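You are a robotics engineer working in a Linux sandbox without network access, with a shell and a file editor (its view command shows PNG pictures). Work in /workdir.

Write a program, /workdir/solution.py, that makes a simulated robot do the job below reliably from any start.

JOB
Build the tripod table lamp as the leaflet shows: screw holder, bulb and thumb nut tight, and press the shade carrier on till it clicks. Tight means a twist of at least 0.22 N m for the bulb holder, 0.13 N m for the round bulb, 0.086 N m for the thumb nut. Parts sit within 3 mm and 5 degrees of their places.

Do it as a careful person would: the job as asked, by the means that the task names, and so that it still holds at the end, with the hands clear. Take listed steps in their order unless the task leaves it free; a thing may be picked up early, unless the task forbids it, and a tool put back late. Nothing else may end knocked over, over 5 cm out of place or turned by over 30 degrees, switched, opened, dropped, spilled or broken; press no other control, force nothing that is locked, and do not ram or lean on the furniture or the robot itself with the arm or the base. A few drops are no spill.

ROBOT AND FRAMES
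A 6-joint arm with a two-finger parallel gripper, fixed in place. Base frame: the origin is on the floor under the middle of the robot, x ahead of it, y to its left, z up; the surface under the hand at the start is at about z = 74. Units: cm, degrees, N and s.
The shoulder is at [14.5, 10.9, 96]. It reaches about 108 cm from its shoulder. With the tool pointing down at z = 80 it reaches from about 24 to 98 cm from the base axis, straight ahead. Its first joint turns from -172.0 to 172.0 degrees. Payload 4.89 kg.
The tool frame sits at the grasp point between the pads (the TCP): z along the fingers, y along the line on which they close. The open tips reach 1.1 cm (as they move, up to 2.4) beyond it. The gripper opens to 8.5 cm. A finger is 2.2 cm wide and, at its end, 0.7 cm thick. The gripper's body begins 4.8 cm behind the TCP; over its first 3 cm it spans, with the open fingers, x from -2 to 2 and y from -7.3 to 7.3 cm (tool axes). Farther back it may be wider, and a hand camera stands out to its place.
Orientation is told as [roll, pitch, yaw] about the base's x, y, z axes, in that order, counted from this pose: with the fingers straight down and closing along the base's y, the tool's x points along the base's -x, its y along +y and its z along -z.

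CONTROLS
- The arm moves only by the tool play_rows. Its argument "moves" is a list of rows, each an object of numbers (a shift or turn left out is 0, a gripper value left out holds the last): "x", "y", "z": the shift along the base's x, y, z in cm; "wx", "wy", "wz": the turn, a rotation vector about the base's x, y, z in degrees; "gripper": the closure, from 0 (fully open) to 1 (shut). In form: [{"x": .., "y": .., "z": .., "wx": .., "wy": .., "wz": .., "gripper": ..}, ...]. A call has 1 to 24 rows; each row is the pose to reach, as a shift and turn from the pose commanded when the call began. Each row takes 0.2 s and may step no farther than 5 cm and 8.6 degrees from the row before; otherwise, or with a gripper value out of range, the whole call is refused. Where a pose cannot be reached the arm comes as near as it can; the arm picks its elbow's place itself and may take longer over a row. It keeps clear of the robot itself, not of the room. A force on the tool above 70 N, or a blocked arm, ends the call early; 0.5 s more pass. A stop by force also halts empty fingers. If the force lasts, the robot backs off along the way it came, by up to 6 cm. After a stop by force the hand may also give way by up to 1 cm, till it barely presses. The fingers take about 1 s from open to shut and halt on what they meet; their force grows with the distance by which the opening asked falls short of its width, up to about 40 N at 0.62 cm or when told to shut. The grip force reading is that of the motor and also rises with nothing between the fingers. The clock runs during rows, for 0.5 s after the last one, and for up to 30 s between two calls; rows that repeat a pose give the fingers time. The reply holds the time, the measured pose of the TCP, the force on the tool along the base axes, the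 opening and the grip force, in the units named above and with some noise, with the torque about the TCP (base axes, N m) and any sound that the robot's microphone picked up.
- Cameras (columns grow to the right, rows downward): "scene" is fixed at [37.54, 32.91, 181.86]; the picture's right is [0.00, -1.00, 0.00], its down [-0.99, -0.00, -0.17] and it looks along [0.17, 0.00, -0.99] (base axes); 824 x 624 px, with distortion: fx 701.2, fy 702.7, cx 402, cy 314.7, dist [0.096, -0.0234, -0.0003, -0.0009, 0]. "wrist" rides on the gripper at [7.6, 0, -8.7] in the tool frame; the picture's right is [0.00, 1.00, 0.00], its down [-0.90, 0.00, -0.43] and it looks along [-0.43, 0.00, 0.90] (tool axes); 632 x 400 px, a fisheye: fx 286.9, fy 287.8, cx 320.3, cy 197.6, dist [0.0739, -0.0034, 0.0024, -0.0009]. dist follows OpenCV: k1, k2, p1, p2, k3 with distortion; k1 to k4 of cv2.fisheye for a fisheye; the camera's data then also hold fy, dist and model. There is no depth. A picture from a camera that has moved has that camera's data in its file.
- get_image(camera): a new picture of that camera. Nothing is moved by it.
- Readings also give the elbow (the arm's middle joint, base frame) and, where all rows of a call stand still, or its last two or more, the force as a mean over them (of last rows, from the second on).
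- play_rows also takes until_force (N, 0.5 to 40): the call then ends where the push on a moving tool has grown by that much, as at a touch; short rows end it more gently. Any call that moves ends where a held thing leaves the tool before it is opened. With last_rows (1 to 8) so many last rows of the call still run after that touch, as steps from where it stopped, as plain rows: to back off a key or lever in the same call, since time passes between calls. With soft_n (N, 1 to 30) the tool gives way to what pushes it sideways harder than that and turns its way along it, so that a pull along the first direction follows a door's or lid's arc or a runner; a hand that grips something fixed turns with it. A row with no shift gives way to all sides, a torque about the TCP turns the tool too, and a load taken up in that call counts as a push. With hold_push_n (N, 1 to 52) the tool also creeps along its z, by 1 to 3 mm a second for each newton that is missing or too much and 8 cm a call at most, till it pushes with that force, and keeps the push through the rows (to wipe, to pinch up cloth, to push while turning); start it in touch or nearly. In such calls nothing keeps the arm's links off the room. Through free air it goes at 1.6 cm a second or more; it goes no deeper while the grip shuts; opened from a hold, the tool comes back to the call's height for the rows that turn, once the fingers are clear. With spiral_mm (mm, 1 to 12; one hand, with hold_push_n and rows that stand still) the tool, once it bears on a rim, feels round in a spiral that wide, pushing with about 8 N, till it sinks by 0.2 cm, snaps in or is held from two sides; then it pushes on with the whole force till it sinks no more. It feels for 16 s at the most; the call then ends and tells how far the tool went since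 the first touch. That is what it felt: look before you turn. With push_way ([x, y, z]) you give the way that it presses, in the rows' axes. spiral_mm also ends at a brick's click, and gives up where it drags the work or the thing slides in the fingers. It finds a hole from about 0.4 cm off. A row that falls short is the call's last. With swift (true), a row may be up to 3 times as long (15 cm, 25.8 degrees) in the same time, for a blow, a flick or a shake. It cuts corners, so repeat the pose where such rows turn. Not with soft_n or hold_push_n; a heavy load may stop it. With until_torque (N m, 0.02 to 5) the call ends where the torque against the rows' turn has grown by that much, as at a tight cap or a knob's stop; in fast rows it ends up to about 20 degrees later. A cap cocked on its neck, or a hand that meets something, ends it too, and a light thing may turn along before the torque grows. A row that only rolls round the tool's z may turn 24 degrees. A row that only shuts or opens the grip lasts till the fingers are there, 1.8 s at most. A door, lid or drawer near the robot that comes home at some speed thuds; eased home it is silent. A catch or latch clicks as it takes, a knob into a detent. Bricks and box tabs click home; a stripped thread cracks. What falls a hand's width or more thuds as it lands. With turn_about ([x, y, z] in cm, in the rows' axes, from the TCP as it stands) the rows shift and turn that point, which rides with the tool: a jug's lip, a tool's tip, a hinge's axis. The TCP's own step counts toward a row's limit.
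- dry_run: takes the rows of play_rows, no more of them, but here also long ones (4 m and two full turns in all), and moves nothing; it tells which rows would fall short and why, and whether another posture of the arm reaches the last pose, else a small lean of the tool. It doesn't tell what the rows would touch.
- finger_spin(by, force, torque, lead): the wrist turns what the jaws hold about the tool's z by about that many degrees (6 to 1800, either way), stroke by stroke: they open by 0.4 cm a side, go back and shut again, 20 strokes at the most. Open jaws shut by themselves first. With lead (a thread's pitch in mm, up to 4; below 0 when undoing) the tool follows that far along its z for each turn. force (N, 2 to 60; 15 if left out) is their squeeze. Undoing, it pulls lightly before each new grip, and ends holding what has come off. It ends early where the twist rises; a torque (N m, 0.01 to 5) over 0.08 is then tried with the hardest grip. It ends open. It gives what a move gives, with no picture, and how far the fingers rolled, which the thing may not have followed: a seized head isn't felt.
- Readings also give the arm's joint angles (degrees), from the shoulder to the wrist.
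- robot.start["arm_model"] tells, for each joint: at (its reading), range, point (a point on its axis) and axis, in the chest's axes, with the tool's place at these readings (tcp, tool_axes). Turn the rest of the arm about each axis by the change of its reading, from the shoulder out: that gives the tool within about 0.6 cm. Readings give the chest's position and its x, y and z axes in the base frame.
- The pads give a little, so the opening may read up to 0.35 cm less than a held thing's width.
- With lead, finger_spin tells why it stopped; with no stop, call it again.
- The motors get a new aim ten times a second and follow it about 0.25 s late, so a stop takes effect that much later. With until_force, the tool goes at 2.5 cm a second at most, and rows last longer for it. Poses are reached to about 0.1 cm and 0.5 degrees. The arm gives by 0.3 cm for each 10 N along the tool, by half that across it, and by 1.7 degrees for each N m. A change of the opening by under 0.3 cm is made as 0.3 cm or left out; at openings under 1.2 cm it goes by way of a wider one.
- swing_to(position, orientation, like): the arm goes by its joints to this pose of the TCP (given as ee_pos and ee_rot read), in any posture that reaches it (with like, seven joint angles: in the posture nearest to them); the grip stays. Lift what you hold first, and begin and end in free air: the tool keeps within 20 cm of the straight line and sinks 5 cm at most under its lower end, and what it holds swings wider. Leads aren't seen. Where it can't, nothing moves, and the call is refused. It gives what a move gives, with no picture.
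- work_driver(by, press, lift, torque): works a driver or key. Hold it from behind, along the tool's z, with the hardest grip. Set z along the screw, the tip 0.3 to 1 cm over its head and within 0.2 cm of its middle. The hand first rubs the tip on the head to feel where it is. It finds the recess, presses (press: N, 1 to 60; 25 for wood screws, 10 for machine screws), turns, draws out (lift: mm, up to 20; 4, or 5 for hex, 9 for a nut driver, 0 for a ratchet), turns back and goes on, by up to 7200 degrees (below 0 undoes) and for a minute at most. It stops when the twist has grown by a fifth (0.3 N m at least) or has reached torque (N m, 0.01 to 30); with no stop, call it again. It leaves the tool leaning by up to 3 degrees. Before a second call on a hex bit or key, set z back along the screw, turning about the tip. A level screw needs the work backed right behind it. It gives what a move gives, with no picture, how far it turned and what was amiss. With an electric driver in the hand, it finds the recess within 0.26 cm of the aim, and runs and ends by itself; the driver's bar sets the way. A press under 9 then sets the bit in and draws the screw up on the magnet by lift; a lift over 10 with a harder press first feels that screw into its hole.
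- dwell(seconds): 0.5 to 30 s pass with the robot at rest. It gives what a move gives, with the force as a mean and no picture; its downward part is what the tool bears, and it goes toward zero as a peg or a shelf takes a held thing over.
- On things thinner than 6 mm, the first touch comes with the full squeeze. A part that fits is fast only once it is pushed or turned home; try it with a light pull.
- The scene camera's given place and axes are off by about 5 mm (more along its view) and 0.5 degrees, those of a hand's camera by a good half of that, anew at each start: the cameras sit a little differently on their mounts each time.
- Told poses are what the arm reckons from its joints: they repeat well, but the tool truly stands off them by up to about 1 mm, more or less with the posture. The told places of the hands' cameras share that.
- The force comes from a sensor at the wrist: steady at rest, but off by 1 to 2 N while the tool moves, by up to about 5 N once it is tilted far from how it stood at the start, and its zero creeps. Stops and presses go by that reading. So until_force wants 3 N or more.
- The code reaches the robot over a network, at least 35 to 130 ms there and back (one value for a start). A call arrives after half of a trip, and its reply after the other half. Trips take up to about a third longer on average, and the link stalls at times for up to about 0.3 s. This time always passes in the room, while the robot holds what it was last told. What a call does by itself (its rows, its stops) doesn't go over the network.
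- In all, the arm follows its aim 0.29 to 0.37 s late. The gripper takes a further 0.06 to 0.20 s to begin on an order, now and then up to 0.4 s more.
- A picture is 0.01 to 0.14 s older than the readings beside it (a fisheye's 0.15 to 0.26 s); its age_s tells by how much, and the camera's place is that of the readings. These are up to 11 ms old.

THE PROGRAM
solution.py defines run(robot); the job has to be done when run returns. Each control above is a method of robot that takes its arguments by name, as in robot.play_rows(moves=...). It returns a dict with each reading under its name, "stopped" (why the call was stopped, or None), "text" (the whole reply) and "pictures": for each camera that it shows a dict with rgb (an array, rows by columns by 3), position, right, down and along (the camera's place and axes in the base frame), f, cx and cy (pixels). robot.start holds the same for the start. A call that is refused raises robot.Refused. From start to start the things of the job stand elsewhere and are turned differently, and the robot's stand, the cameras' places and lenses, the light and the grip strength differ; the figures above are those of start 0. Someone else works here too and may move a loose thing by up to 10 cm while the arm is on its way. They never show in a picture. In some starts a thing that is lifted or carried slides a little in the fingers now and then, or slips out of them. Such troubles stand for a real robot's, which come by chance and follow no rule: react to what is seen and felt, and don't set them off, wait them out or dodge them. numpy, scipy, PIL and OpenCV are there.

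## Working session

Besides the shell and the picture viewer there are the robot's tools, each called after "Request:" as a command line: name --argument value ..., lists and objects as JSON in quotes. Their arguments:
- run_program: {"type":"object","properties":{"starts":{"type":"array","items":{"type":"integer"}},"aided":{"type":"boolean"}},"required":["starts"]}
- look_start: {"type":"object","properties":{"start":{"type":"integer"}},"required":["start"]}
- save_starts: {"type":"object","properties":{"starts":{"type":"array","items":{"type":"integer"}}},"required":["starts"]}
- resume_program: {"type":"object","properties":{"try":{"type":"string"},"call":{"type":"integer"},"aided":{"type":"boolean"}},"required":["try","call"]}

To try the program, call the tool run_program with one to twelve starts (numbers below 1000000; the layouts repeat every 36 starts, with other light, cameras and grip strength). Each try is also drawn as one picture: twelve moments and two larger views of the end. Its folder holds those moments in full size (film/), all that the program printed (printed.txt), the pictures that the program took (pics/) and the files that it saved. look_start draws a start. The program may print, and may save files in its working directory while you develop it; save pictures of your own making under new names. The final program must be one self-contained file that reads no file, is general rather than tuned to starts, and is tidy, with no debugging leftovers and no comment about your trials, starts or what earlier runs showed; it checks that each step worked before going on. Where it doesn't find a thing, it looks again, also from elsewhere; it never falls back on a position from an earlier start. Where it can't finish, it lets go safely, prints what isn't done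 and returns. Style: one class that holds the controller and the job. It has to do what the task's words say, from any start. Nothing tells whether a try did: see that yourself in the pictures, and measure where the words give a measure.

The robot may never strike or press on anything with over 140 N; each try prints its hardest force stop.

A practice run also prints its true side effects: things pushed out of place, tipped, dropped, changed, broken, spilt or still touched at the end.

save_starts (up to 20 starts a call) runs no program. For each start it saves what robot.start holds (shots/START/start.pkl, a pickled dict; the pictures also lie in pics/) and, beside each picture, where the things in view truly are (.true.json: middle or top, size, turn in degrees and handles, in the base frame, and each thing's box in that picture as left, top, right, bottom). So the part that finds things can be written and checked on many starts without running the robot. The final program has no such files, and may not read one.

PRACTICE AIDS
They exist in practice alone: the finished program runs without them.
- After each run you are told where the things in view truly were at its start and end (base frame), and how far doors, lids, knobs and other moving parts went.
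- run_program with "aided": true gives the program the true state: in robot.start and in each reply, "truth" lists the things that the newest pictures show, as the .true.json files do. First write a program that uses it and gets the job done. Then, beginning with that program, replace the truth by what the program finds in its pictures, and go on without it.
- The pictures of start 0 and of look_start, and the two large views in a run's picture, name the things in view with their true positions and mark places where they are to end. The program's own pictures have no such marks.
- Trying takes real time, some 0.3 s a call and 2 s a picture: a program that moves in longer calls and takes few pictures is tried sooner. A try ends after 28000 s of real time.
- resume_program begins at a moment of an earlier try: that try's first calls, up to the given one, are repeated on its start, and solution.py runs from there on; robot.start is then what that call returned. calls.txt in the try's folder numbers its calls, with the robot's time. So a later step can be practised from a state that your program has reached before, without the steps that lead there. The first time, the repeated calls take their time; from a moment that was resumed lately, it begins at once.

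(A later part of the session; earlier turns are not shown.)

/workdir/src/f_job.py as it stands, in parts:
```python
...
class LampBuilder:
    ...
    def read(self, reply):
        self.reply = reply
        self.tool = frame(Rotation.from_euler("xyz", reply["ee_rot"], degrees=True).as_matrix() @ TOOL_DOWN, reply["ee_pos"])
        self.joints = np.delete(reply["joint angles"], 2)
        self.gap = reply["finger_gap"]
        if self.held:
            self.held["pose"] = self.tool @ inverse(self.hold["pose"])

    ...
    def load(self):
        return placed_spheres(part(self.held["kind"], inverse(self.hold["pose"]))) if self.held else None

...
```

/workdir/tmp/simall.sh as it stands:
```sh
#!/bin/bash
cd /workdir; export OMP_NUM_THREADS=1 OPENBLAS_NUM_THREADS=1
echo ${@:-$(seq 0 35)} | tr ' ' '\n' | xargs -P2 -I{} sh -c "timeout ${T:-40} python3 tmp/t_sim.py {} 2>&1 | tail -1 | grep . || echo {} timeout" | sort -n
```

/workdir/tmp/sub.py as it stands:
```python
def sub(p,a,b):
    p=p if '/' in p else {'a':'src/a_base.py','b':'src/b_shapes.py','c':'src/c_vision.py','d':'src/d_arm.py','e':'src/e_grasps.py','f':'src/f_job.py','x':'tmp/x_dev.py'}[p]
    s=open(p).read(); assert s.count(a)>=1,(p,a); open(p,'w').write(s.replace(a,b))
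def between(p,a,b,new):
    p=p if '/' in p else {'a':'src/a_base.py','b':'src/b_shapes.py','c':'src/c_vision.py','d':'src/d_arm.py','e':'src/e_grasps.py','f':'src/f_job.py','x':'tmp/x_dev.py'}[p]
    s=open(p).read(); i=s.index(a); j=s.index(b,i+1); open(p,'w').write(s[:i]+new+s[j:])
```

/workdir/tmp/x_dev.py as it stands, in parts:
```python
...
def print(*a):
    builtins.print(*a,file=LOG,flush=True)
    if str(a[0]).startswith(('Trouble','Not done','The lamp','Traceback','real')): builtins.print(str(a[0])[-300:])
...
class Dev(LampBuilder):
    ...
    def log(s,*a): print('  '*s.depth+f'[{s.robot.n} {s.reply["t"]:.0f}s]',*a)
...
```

```bash
cd /workdir; cat > tmp/lg.sh <<'E'
#!/bin/bash
# condensed log: drops survey details
python3 - "$1" "$2" <<'P'
import sys,re
L=open(f'/workdir/runs/{sys.argv[1]}_start{sys.argv[2]}/log.txt').read().split('\n'); ins=False; n=0
for l in L:
    if re.match(r'\[\d+ \d+s\] survey',l): ins=True; print(l); continue
    if ins and l.startswith(' '):
        if ' NO ' in l: print(l[:60])
        continue
    ins=False
    l=re.sub(r' +',' ',l).replace('[ ','[').replace(' ]',']').replace("'",'').replace('0.','.').replace('the twist at the wrist rose to the torque asked for','TWIST')
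    n=n+1 if 'probe' in l else 0
    if n<=4: print(l[:170])
P
E
chmod +x tmp/lg.sh; tmp/lg.sh 035 0
```

```text
[0 0s] survey
[56 105s] fit_leg
 [56 105s] insert leg
 [56 105s] pick leg [69.05 -4.22 74.73] cost .15 q [-23. 39. 12. 187. 7. 148.]
 [62 135s] refit leg [18] OK .91 moved [-.01 .01 . -. . .48] err [-.06 .09 .03] tilt 9.0/90
 [69 147s] held gap 1.2 F [.0, -.8, -.4]
 [73 158s] refit foot [19] OK .95 moved [-.05 .06 .04 . . -.03] err [-.09 .13 -.01] tilt .0/0
 [73 158s] hold leg 19 .54 -> .92 (73) in tool [-.1 .08 .06 .45 .23 -.06] err [.05 .18 .06] tilt .3/179
 [76 164s] probe [. .] h .03 of 1.30 F [.6, -1.6, 1.1]
 [80 170s] refit leg [20] OK .88 moved [-.01 . -.01 -.29 .19 1.81] err [-.05 .21 .] tilt .4/180
[80 170s] fit_leg
 [80 170s] insert leg
 [80 170s] pick leg [66.88 6.86 74.73] cost .00 q [-15. 41. 126. 201. 67. 149.]
 [85 182s] refit leg [21] OK .90 moved [-.01 -.02 . . -. .06] err [-.03 .04 .03] tilt 9.0/90
 [92 194s] held gap 1.2 F [.1, -1.1, .0]
 [96 203s] refit foot [22] OK .89 moved [.14 -.06 -.05 . . -.07] err [.05 .07 -.07] tilt .0/0
 [96 203s] hold leg 22 .45 -> .80 (80) in tool [.01 .1 .11 .24 .23 .04] err [.05 -.04 -.01] tilt .1/180
 [101 212s] probe [. .] h -.01 of 1.30 F [2.8, .5, .0]
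 [105 216s] refit leg [23] OK .79 moved [.09 -.13 .05 -.09 .25 .98] err [.14 -.21 -.02] tilt .5/180
[105 216s] fit_leg
 [105 216s] carry_foot 1.3
 [105 216s] pick foot [66.35 32.47 73.93] cost .00 q [17. 31. 85. 116. 9. -27.]
 [109 225s] refit foot [24] OK .96 moved [-.11 -.01 .01 . . -.08] err [-.07 .06 -.06] tilt .0/0
 [116 236s] held gap .92 F [.2, -.4, -13.0]
 [122 245s] refit foot [25] OK .96 moved [.03 .17 .02 . . 5.35] err [-.02 .13 -.05] tilt .0/0
 [122 245s] insert leg
Trouble: there is no room to fit the leg.
[122 245s] survey
[153 300s] fit_leg
 [153 300s] carry_foot 1.3
 [153 300s] pick foot [66.4 32.64 73.95] cost .00 q [17. 31. 85. 116. 9. -12.]
 [157 309s] refit foot [36] OK .96 moved [-.03 -.02 . . . .05] err [-.04 .12 -.04] tilt .0/0
 [164 320s] held gap .96 F [-.2, -.4, -13.7]
 [170 328s] refit foot [37] OK .96 moved [.07 .11 .02 . . .] err [-.03 .15 -.03] tilt .0/0
 [170 328s] insert leg
 [170 328s] pick leg [68.32 17.45 74.73] cost .30 q [6. 49. 74. 94. 99. -15.]
 [174 333s] refit leg [38] OK .96 moved [.04 .05 . . -. .22] err [.05 .2 .03] tilt 9.0/90
 [179 342s] held gap 1.2 F [.8, -.3, -.7]
 [183 352s] refit foot [39] OK .90 moved [-.05 -.02 .03 . . .87] err [-.08 .13 .01] tilt .0/0
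 [183 352s] hold leg 39 .88 -> .98 (73) in tool [-.01 .03 .15 -.04 .14 .12] err [-.07 .21 .03] tilt 179.7/0
 [188 360s] probe [. .] h 1.26 of 1.30 F [-.1, -2.6, 1.4]
 [193 366s] probe [.14 .] h 1.31 of 1.30 F [-.3, -1.8, 2.8]
 [198 373s] probe [.07 .12] h 1.26 of 1.30 F [-1.4, -2.6, 2.5]
 [201 378s] probe [-.07 .12] h 1.27 of 1.30 F [.5, -2.3, 2.7]
Trouble: the leg doesnt go on.
[265 463s] survey
[301 532s] fit_leg
 [301 532s] insert leg
 [305 543s] refit foot [52] OK .90 moved [-.07 -.08 .01 . . -.32] err [-.08 .12 -.03] tilt .0/0
 [305 543s] hold leg 52 .96 -> .99 (74) in tool [.03 .02 .04 .05 -.48 -.09] err [-.1 .22 -.08] tilt 179.7/0
 [308 548s] probe [. .] h 1.37 of 1.30 F [.4, -1.2, 2.7]
 [313 554s] probe [.14 .] h 1.25 of 1.30 F [.0, -1.3, 2.6]
 [318 561s] probe [.07 .12] h 1.25 of 1.30 F [-.5, -1.8, 2.6]
 [323 570s] probe [-.07 .12] h -.02 of 1.30 F [-.2, -2.7, 2.9]
 [327 575s] refit leg [53] OK .88 moved [-.1 .13 .1 -.56 -.41 2.] err [-.11 .3 .07] tilt 179.5/0
[327 575s] choose_site
 [327 575s] insert bulb
 [327 575s] pick bulb [5.68 9.64 74.34] cost .00 q [-26. 21. 133. 143. 64. 65.]
 [333 592s] refit bulb [54] OK .96 moved [.08 -.03 .02 .37 -.02 -.21] err [-.06 .05 -.06] tilt 71.2/74
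 [340 604s] held gap 3.68 F [-.5, -2.1, .6]
 [343 609s] refit stand [55] OK .92 moved [.1 -.01 -.05 . . .] err [.05 .14 -.05] tilt .0/0
 [343 609s] hold bulb 55 .69 -> .92 (83) in tool [.02 .1 -.04 .02 .66 .02] err [.11 .03 .06] tilt .7/2
 [348 618s] probe [. .] h .20 of 1.60 F [1.8, .1, .3]
 [352 623s] refit bulb [56] OK .88 moved [-.12 .08 -.06 .16 .25 .04] err [.04 .11 .04] tilt .4/0
 [352 623s] relay nut
 [352 623s] pick nut [61.47 61.58 74.] cost .30 q [37. 54. 7. 135. 85. -22.]
 [357 633s] refit nut [57] OK .88 moved [. -.05 . . . .] err [-.12 .13 .] tilt .0/0
 [364 644s] held gap 2.68 F [-.2, -.8, -.8]
 [364 644s] set_down
 [367 647s] hold nut 58 .75 -> .95 (40) in tool [.08 .05 -.18 -.03 .49 .02] err [-.12 -.03 .14] tilt .6/0
 [373 656s] refit nut [59] OK .88 moved [.05 .1 . . . .] err [-.05 .1 .] tilt .0/0
 [373 656s] carry_foot 1.3
 [373 656s] pick foot [66.42 32.72 73.97] cost .00 q [17. 31. 84. 116. 9. 8.]
 [377 664s] refit foot [60] OK .96 moved [.06 .03 -.01 . . -.] err [-.01 .14 -.03] tilt .0/0
 [384 675s] held gap .96 F [-.3, -.1, -13.1]
 [390 683s] refit foot [61] OK .96 moved [.01 -.02 -. . . -.] err [-.09 .08 -.03] tilt .0/0
[390 683s] fit hub
 [390 683s] insert hub
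 [390 683s] pick hub [48.56 31.52 74.] cost .00 q [22. 28. 119. 147. 9. 2.]
 [394 689s] refit hub [62] OK .90 moved [.04 -.02 . . . .] err [. .1 .] tilt .0/0
 [401 701s] held gap 5.68 F [.1, -.9, -.3]
 [404 705s] refit foot [63] OK .96 moved [.03 .01 -.02 . . .] err [-.05 .09 -.05] tilt .0/0
 [404 705s] hold hub 63 .41 -> .67 (121) in tool [-.03 .13 .01 -.42 -.49 .] err [.01 .11 -.01] tilt .7/0
 [410 717s] probe [. .] h .04 of 3.20 F [.2, -.7, .8]
 [414 722s] refit hub [64] OK .44 moved [-.06 .01 .02 1.29 1.16 -.] err [-.07 .11 .] tilt 1.8/0
[414 722s] fit holder
 [414 722s] insert holder
 [414 722s] pick holder [41.01 11.67 74.] cost .00 q [-3. 12. 145. 157. 9. -3.]
 [418 729s] refit holder [65] OK .72 moved [.03 .02 . . . .] err [-.05 .09 -.02] tilt .0/0
 [423 738s] held gap 4.49 F [.7, -.6, -.9]
 [426 743s] refit foot [66] OK .97 moved [-.01 -. -.01 . . -.] err [-.06 .09 -.06] tilt .0/0
 [426 743s] refit hub [66] NO .05 moved [. . . . . .] err [-.08 .11 -.01] tilt 1.8/0
 [426 743s] hold holder 66 .62 -> .93 (117) in tool [.05 .12 -.07 -.03 -.26 .01] err [-.06 .12 .05] tilt 1.7/2
 [431 750s] probe [. .] h .67 of .80 F [-1.2, -.4, -1.4]
 [434 755s] probe [.14 .] h .88 of .80 F [.7, -.3, -.5]
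 [439 762s] probe [.07 .12] h .76 of .80 F [-.3, -.5, -.5]
 [442 767s] probe [-.07 .12] h .09 of .80 F [-.2, -.1, .4]
 [446 772s] centre [-.12 .21 -.01 -.52 -1.2 .01]
 [446 772s] screw holder
 [447] finger_spin {fingers rolled: 87.0, strokes: 6} gap 6.68
 [448] finger_spin {stopped: TWIST, fingers rolled: 225.0, strokes: 4} gap 6.68
 [448 872s] tighten holder .33
 [453 880s] twist -.010 q6 -40
 [459 886s] twist .285 q6 -29
 [462 890s] twist .340 q6 -26
[464 894s] fit bulb
 [464 894s] insert bulb
 [464 894s] pick bulb [56.04 -4.27 74.49] cost .00 q [-21. 2. 122. 143. 9. 5.]
 [467 900s] refit bulb [67] OK .90 moved [-.02 -. . . . .] err [.03 .11 .04] tilt .4/0
 [472 910s] held gap 3.8 F [.8, -1.0, -.8]
 [475 915s] refit foot [68] OK .96 moved [.04 .02 -. . . -.] err [-.02 .11 -.07] tilt .0/0
 [475 915s] refit holder [68] OK .74 moved [-.17 .07 -.03 . . .] err [-.12 .09 .31] tilt .0/0
 [475 915s] hold bulb 68 .53 -> .81 (87) in tool [-.18 .12 -.01 .18 -1.17 -.01] err [-.03 .13 .08] tilt 1.0/0
 [480 923s] probe [. .] h -.22 of .70 F [4.1, -.1, -.5]
 [484 929s] centre [.07 .24 -.04 -.05 -.92 .]
 [484 929s] screw bulb
 [485] finger_spin {fingers rolled: 105.0, strokes: 7} gap 5.43
 [486] finger_spin {stopped: TWIST, fingers rolled: 7.0, strokes: 2} gap 5.43
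 [486 1023s] tighten bulb .2
 [491 1030s] twist -.060 q6 -40
 [497 1037s] twist .100 q6 -28
 [500 1040s] twist .135 q6 -25
 [503 1044s] twist .100 q6 -22
 [506 1047s] twist .125 q6 -19
 [509 1050s] twist .230 q6 -17
[511 1054s] fit carrier
 [511 1054s] insert carrier
 [511 1054s] pick carrier [48.91 53.65 76.93] cost .00 q [26. 38. 102. 139. 62. 111.]
 [516 1066s] refit carrier [69] OK .86 moved [.1 -.03 .06 .14 2.17 .58] err [.01 .07 .03] tilt 101.2/101
 [523 1078s] held gap 5.49 F [-.4, -1.6, .0]
 [527 1088s] refit holder [70] OK .56 moved [.26 -.16 .16 . . .] err [.14 -.06 .48] tilt .0/0
 [527 1088s] hold carrier 70 .57 -> .86 (330) in tool [-.06 .11 .01 .02 -.28 .09] err [-.16 .15 .04] tilt .6/1
 [533 1097s] refit holder [71] OK .42 moved [-.19 .25 .06 . . .] err [-.05 .18 .54] tilt .0/0
 [533 1097s] hold carrier 71 .75 -> .87 (316) in tool [.06 .01 -. .06 .18 -.01] err [-.07 .14 .] tilt .1/0
 [538 1108s] probe [. .] h -.60 of 2.25 F [-1.5, -3.9, 1.3]
 [542 1113s] refit carrier [72] OK .89 moved [.07 -.04 -.04 -.01 -.7 -.19] err [-.07 .04 .] tilt .7/1
 [542 1113s] press carrier
 [554] play_rows {heard: snap} gap 1.04
[555 1136s] fit shade
 [555 1136s] insert shade
 [555 1136s] pick shade [77.4 56.14 74.] cost .20 q [31. 64. 35. 106. 93. 24.]
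 [559 1143s] refit shade [73] OK .81 moved [.01 -.03 . . . -.55] err [.01 .11 -.01] tilt .0/0
 [566 1154s] held gap 2.37 F [.8, -.4, -1.4]
 [569 1160s] refit foot [74] OK .91 moved [.03 -. -.02 . . -1.] err [.01 .11 -.09] tilt .0/0
 [569 1160s] refit carrier [74] OK .56 moved [-.04 -.12 -.01 .13 -.32 1.26] err [-.1 .05 .5] tilt .3/0
 [569 1160s] hold shade 74 .70 -> .92 (712) in tool [-.09 .01 -.03 .49 -.17 .32] err [.01 .18 .07] tilt .6/1
 [574 1170s] refit foot [75] OK .94 moved [-.02 -.03 -. . . .08] err [-.01 .08 -.09] tilt .0/0
 [574 1170s] refit carrier [75] OK .64 moved [.01 . -.02 .51 -.39 -1.26] err [-.15 -.03 .48] tilt 1.0/0
 [574 1170s] hold shade 75 .89 -> .94 (715) in tool [.03 -.02 .02 .07 .02 .12] err [-.07 .07 -.01] tilt .2/0
 [579 1178s] probe [. .] h 1.54 of 2.24 F [1.2, -.3, .7]
 [582 1184s] probe [.14 .] h 1.51 of 2.24 F [.3, .2, .6]
 [587 1194s] probe [.07 .12] h -.48 of 2.24 F [.5, -.8, .9]
 [591 1200s] refit shade [76] OK .93 moved [-.07 -.03 . -.2 .26 -.05] err [-.1 .14 -.02] tilt .3/0
[591 1200s] fit nut
 [591 1200s] insert nut
 [591 1200s] pick nut [58.05 58.1 74.] cost .00 q [38. 52. 7. 122. 9. -2.]
 [595 1206s] refit nut [77] OK .88 moved [.02 .02 . . . .] err [-.03 .12 .] tilt .0/0
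 [600 1215s] held gap 2.6 F [.1, -.4, -.8]
 [603 1221s] refit foot [78] OK .95 moved [-.03 .02 .01 . . -.22] err [-.04 .1 -.08] tilt .0/0
 [603 1221s] refit carrier [78] OK .57 moved [.05 .07 -.03 -.28 -.38 1.1] err [-.16 .08 .47] tilt 1.2/0
 [603 1221s] hold nut 78 .61 -> .75 (40) in tool [-.01 .11 .01 .07 .33 -.] err [.02 .17 .] tilt .8/1
 [608 1230s] probe [.5 .] h -.42 of .27 F [-.6, -.2, 1.0]
 [611 1235s] probe [. .] h -.21 of .27 F [-.2, -.2, .4]
 [616 1243s] probe [.14 .] h -.21 of .27 F [.6, -.7, .5]
 [619 1248s] probe [.07 .12] h -.20 of .27 F [.3, -.5, .6]
Trouble: the nut doesnt go on.
[692 1362s] survey
[725 1421s] fit nut
 [725 1421s] insert nut
 [729 1432s] refit foot [90] OK .95 moved [-.06 -.06 -.07 . . .22] err [-.05 .11 -.06] tilt .0/0
 [729 1432s] refit carrier [90] OK .57 moved [.12 .04 -.02 .08 -.33 .22] err [-.18 .13 .46] tilt 1.5/0
 [729 1432s] hold nut 90 .69 -> .76 (40) in tool [.04 -. .02 .12 .52 -.] err [-.06 .08 .01] tilt .7/1
 [732 1438s] probe [.5 .] h -.40 of .27 F [.4, -.4, .9]
 [737 1446s] probe [. .] h -.15 of .27 F [.6, -.4, .6]
 [742 1453s] probe [.14 .] h -.19 of .27 F [.4, -.5, .9]
 [747 1460s] probe [.07 .12] h -.18 of .27 F [.6, -.3, .1]
Trouble: the nut doesnt go on.
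[825 1580s] survey
[858 1639s] fit nut
 [858 1639s] insert nut
 [862 1650s] refit foot [102] OK .95 moved [-.06 . -.06 . . .57] err [-.05 .13 -.05] tilt .0/0
 [862 1650s] refit carrier [102] OK .59 moved [.07 -.02 -.01 .04 -.1 .03] err [-.13 .12 .46] tilt 1.6/1
 [862 1650s] hold nut 102 .75 -> .76 (38) in tool [.03 -.01 .01 .17 .61 -.] err [.01 .17 -.06] tilt .8/1
 [866 1657s] probe [.5 .] h -.40 of .27 F [-.1, -.3, .1]
 [871 1664s] probe [. .] h -.16 of .27 F [1.0, -.2, 1.0]
 [876 1672s] probe [.14 .] h -.17 of .27 F [.4, -.7, -.1]
 [880 1678s] probe [.07 .12] h -.17 of .27 F [.2, -.5, .8]
Trouble: the nut doesnt go on.
[950 1789s] survey
[980 1841s] fit nut
 [980 1841s] insert nut
 [983 1847s] refit foot [113] OK .93 moved [-.1 -.08 -.05 . . .] err [-.03 .1 -.06] tilt .0/0
 [983 1847s] refit carrier [113] NO .28 moved [. . . . . .] err [.1 .19 .45] tilt 1.6/2
 [983 1847s] hold nut 113 .84 -> .88 (39) in tool [.03 -.02 -.07 .1 .16 -.01] err [-.06 .06 .09] tilt 1.4/10
 [988 1855s] probe [.5 .] h .12 of .27 F [.8, -.8, 1.0]
 [993 1862s] probe [. .] h .06 of .27 F [.1, -.4, .6]
 [997 1868s] probe [.14 .] h .08 of .27 F [.6, -.3, .9]
 [1002 1875s] probe [.07 .12] h .04 of .27 F [.2, -.9, 1.5]
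 [1016 1895s] centre [.03 .12 -.01 -1. 2.51 .]
 [1016 1895s] screw nut
 [1017] finger_spin {fingers rolled: 106.0, strokes: 7} gap 3.93
 [1018] finger_spin {fingers rolled: 90.0, strokes: 6} gap 3.93
 [1019] finger_spin {stopped: TWIST, fingers rolled: 199.0, strokes: 4} gap 3.93
 [1019 2065s] tighten nut .14
 [1024 2072s] twist -.040 q6 -40
 [1031 2080s] twist .015 q6 -25
 [1034 2083s] twist .030 q6 -22
 [1037 2086s] twist .045 q6 -19
 [1043 2093s] twist .045 q6 -7
 [1046 2097s] twist .075 q6 -4
 [1049 2100s] twist .045 q6 -1
 [1052 2103s] twist .075 q6 2
 [1055 2107s] twist .060 q6 5
 [1058 2110s] twist .055 q6 8
 [1061 2113s] twist .050 q6 11
 [1064 2117s] twist .065 q6 14
 [1067 2120s] twist .055 q6 17
 [1070 2123s] twist .040 q6 20
 [1073 2127s] twist .070 q6 23
 [1076 2130s] twist .045 q6 26
 [1079 2134s] twist .070 q6 29
 [1082 2137s] twist .065 q6 32
 [1085 2140s] twist .085 q6 35
 [1088 2144s] twist .075 q6 38
 [1091 2147s] twist .065 q6 41
 [1094 2150s] twist .085 q6 44
 [1097 2154s] twist .065 q6 47
 [1100 2157s] twist .050 q6 50
 [1103 2160s] twist .080 q6 53
 [1106 2164s] twist .070 q6 56
 [1109 2167s] twist .115 q6 59
[1111 2171s] withdraw
The lamp is built.
real 1011 s cpu 39 s mem 325 MB
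```

```bash
cd /workdir && sed -i "s/\.replace('0\.','\.')//; s/    n=n+1 if/    l=re.sub(r'(?<![0-9])0\\\\.','.',l); n=n+1 if/" tmp/lg.sh; tmp/lg.sh 035 7 | grep -v "refit foot\|held gap" | sed -n '/choose_site/,$p' | cut -c1-140 | grep -v "pick\|insert"; python3 - <<'E'
import pickle
for d,ks in (('035_start0',(72,76,78,90,113)),('035_start7',(-4,-3,-1))):
    S=pickle.load(open(f'/workdir/runs/{d}/shots.pkl','rb'))
    for k in ks: print(d,k,[(u['name'][-7:],u['yaw'],u['tilt'],u['centre'][2]) for u in S[k]['truth'] if u['name'] in('shade carrier','drum shade','lamp foot','bulb holder','thumb nut')])
E
```

```text
[206 393s] choose_site
 [211 403s] refit bulb [41] OK .96 moved [.05 .07 -.09 -.67 -1.24 -.62] err [.04 -.1 -.03] tilt 70.7/73
 [219 416s] refit stand [42] OK .91 moved [.01 .05 -.04 . . .] err [-.07 -.08 -.04] tilt .0/0
 [219 416s] hold bulb 42 .69 -> .90 (81) in tool [.14 -.03 -.07 -.36 1.38 .35] err [-.02 -.13 .11] tilt 1.3/3
 [224 425s] probe [. .] h .20 of 1.60 F [-.2, -1.1, 2.8]
 [228 430s] refit bulb [43] OK .89 moved [-.06 .08 -.04 .01 .08 .06] err [-.13 -.09 .08] tilt .2/0
 [228 430s] relay carrier
 [233 441s] refit carrier [44] OK .83 moved [-.02 -.02 .13 -.2 -.71 -.11] err [-.06 -.05 .03] tilt 101.3/101
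 [240 453s] set_down
 [243 456s] hold carrier 45 .83 -> .87 (380) in tool [.02 . .04 .11 -.49 .04] err [-.02 -.14 .1] tilt 100.6/100
 [249 465s] refit carrier [46] OK .84 moved [-.01 -.02 .16 -.1 .12 -.1] err [-.06 -.06 .05] tilt 101.3/101
 [249 465s] carry_foot 1.3
[266 496s] fit hub
 [270 502s] refit hub [49] OK .88 moved [.04 .07 . . . .] err [-.02 -.03 .] tilt .0/0
 [280 517s] hold hub 50 .75 -> .77 (112) in tool [-. -.03 .01 -.05 -1.06 -.] err [. -.06 -.02] tilt .9/0
 [286 530s] probe [. .] h .04 of 3.20 F [-.2, .0, 1.2]
 [290 534s] refit hub [51] OK .49 moved [-. .01 -.03 .39 -.3 -.] err [-.08 -.11 -.01] tilt .6/0
[290 534s] fit holder
 [294 540s] refit holder [52] OK .85 moved [.02 .07 . . . .] err [-.01 -.07 -.02] tilt .0/0
 [304 557s] refit hub [53] NO .14 moved [. . . . . .] err [-.08 -.13 -.01] tilt .6/0
 [304 557s] hold holder 53 .74 -> .86 (113) in tool [.1 .02 -.11 -.28 -.56 -.] err [-.11 -.11 .05] tilt 1.2/1
 [309 565s] probe [. .] h .14 of .80 F [-.2, .0, .6]
 [313 570s] centre [-.12 -.02 .09 .13 -.52 -.]
 [313 570s] screw holder
 [314] finger_spin {fingers rolled: 870.0, strokes: 6} gap 6.67
 [315] finger_spin {stopped: TWIST, fingers rolled: 228.0, strokes: 5} gap 6.67
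 [315 678s] tighten holder .33
 [320 686s] twist .005 q6 -40
 [325 691s] twist .380 q6 -31
[327 695s] fit bulb
 [332 704s] refit bulb [54] OK .89 moved [.04 .01 . . . .] err [-.09 -.08 .08] tilt .2/0
 [340 720s] refit holder [55] OK .80 moved [-.22 -.18 -.04 . . .] err [-.24 -.17 .36] tilt .0/0
 [340 720s] hold bulb 55 .79 -> .78 (90) in tool [-.05 -. .02 .23 -.76 .] err [-.06 -.03 .08] tilt .9/1
 [345 728s] probe [. .] h -.25 of .70 F [-.2, .4, 1.3]
 [349 733s] centre [-.09 -.02 -.03 -.1 -1. .1]
 [349 733s] screw bulb
 [350] finger_spin {fingers rolled: 1050.0, strokes: 7} gap 5.52
 [351] finger_spin {stopped: TWIST, fingers rolled: 8.0, strokes: 2} gap 5.52
 [351 825s] tighten bulb .2
 [356 832s] twist -.020 q6 -40
 [364 841s] twist .150 q6 -22
 [367 844s] twist .150 q6 -19
 [370 848s] twist .160 q6 -16
 [373 851s] twist .195 q6 -14
[375 855s] fit carrier
 [379 860s] refit carrier [56] OK .84 moved [-.01 .02 -. .24 .37 -.11] err [-.06 -.04 .05] tilt 101.3/101
 [388 878s] refit holder [57] OK .54 moved [-.88 -.44 -.15 . . .] err [-1.02 -.61 .21] tilt .0/0
 [388 878s] hold carrier 57 .60 -> .87 (351) in tool [-.02 .02 -.11 .16 -.51 .28] err [-.13 -.13 -.02] tilt .5/1
 [394 885s] refit holder [58] OK .56 moved [.74 .43 -.28 . . .] err [-.28 -.18 -.07] tilt .0/0
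 [394 885s] hold carrier 58 .61 -> .85 (295) in tool [.02 .01 .09 .11 -1.98 .09] err [-.2 -.15 -.1] tilt 2.0/2
 [399 892s] probe [. .] h 2.03 of 2.25 F [-1.9, -.5, .1]
 [402 900s] probe [.14 .] h -.00 of 2.25 F [-3.0, -.2, .5]
 [406 905s] refit carrier [59] OK .83 moved [.1 .02 .04 .9 -1.14 -.31] err [-.12 -.09 -.03] tilt 1.6/1
 [406 905s] press carrier
 [417] play_rows {heard: snap} gap .92
[418 926s] fit shade
 [422 932s] refit shade [60] OK .84 moved [-.05 .02 . . . .39] err [-.05 -.06 -.01] tilt .0/0
 [432 949s] refit carrier [61] OK .55 moved [.23 .07 . .39 .12 .85] err [-.12 -.04 -.01] tilt .4/1
 [432 949s] hold shade 61 .64 -> .87 (860) in tool [-.09 -.07 -.03 .21 -.34 .] err [-.05 -.08 .07] tilt .7/1
 [438 960s] refit carrier [62] OK .73 moved [.09 .02 -. .05 -.57 -.96] err [-.06 -.03 -.05] tilt .6/1
 [438 960s] hold shade 62 .84 -> .85 (860) in tool [. .02 . .08 -.07 .06] err [-.02 -.09 .03] tilt .2/0
 [443 970s] probe [. .] h .10 of 2.24 F [.6, .0, 1.1]
 [447 975s] refit shade [63] OK .87 moved [-.07 -.06 -. -.01 .19 .16] err [-.11 -.04 .03] tilt .7/1
[447 975s] fit nut
 [451 981s] refit nut [64] OK .90 moved [-.04 .01 . . . .] err [-.08 -.08 .] tilt .0/0
 [459 994s] refit carrier [65] OK .58 moved [-. .02 .01 -.13 -.05 -4.07] err [-.06 -.11 -.04] tilt .6/1
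 [459 994s] hold nut 65 .83 -> .86 (37) in tool [.02 -. -.06 .08 .03 .] err [-.14 -.06 .1] tilt .7/0
 [464 1001s] probe [.5 .] h .39 of .27 F [.1, -.6, 1.3]
 [469 1008s] probe [. .] h .19 of .27 F [-.5, .1, 1.0]
 [471 1010s] centre [. . .01 . . .]
 [471 1010s] screw nut
 [472] finger_spin {fingers rolled: 1050.0, strokes: 7} gap 3.96
 [473] finger_spin {fingers rolled: 900.0, strokes: 6} gap 4.04
 [474] finger_spin {stopped: TWIST, fingers rolled: 202.0, strokes: 4} gap 4.04
 [474 1177s] tighten nut .14
 [479 1184s] twist .015 q6 -40
 [486 1192s] twist .070 q6 -25
 [489 1195s] twist .085 q6 -22
 [492 1199s] twist .085 q6 -19
 [495 1202s] twist .085 q6 -16
 [498 1205s] twist .125 q6 -13
 [501 1208s] twist .095 q6 -10
 [504 1212s] twist .110 q6 -7
 [507 1215s] twist .100 q6 -4
 [510 1218s] twist .115 q6 -2
 [513 1222s] twist .135 q6 2
 [516 1226s] twist .115 q6 5
 [519 1229s] twist .110 q6 8
 [522 1232s] twist .120 q6 11
 [525 1235s] twist .115 q6 14
 [528 1239s] twist .115 q6 17
 [531 1242s] twist .125 q6 20
 [534 1245s] twist .125 q6 23
 [537 1249s] twist .130 q6 26
 [540 1252s] twist .130 q6 29
 [543 1256s] twist .160 q6 32
[545 1259s] withdraw
The lamp is built.
real 547 s cpu 34 s mem 262 MB

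035_start0 72 [('mp foot', -141.0, 0, 82.1), ('m shade', 176.0, 0, 79.3), (' holder', -31.0, 0, 90.8), ('carrier', 99.0, 1, 96.2), ('umb nut', 57.0, 0, 75.2)]
035_start0 76 [('mp foot', -141.0, 0, 82.1), ('m shade', -142.0, 0, 95.3), (' holder', -31.0, 0, 90.8), ('carrier', 99.0, 0, 95.4), ('umb nut', 57.0, 0, 75.2)]
035_start0 78 [('mp foot', -141.0, 0, 82.1), ('m shade', -142.0, 0, 95.3), (' holder', -31.0, 0, 90.8), ('carrier', 99.0, 0, 95.4), ('umb nut', 24.0, 1, 105.8)]
035_start0 90 [('mp foot', -141.0, 0, 82.1), ('m shade', -142.0, 0, 95.3), (' holder', -31.0, 0, 90.8), ('carrier', 99.0, 0, 95.4), ('umb nut', 23.0, 1, 105.8)]
035_start0 113 [('mp foot', -133.0, 0, 82.1), ('m shade', -131.0, 2, 95.3), (' holder', -22.0, 0, 90.8), ('carrier', 108.0, 2, 95.4), ('umb nut', 38.0, 10, 105.8)]
035_start7 -4 [('mp foot', 121.0, 0, 82.1), ('m shade', -117.0, 0, 99.8), (' holder', -5.0, 0, 90.8), ('carrier', 121.0, 1, 95.4), ('umb nut', -66.0, 0, 75.2)]
035_start7 -3 [('mp foot', 121.0, 0, 82.1), ('m shade', -118.0, 1, 95.3), (' holder', -5.0, 0, 90.8), ('carrier', 121.0, 1, 95.4), ('umb nut', -66.0, 0, 75.2)]
035_start7 -1 [('mp foot', 121.0, 0, 82.1), ('m shade', -118.0, 1, 95.3), (' holder', -5.0, 0, 90.8), ('carrier', 121.0, 1, 95.4), ('umb nut', -75.0, 0, 105.2)]
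```

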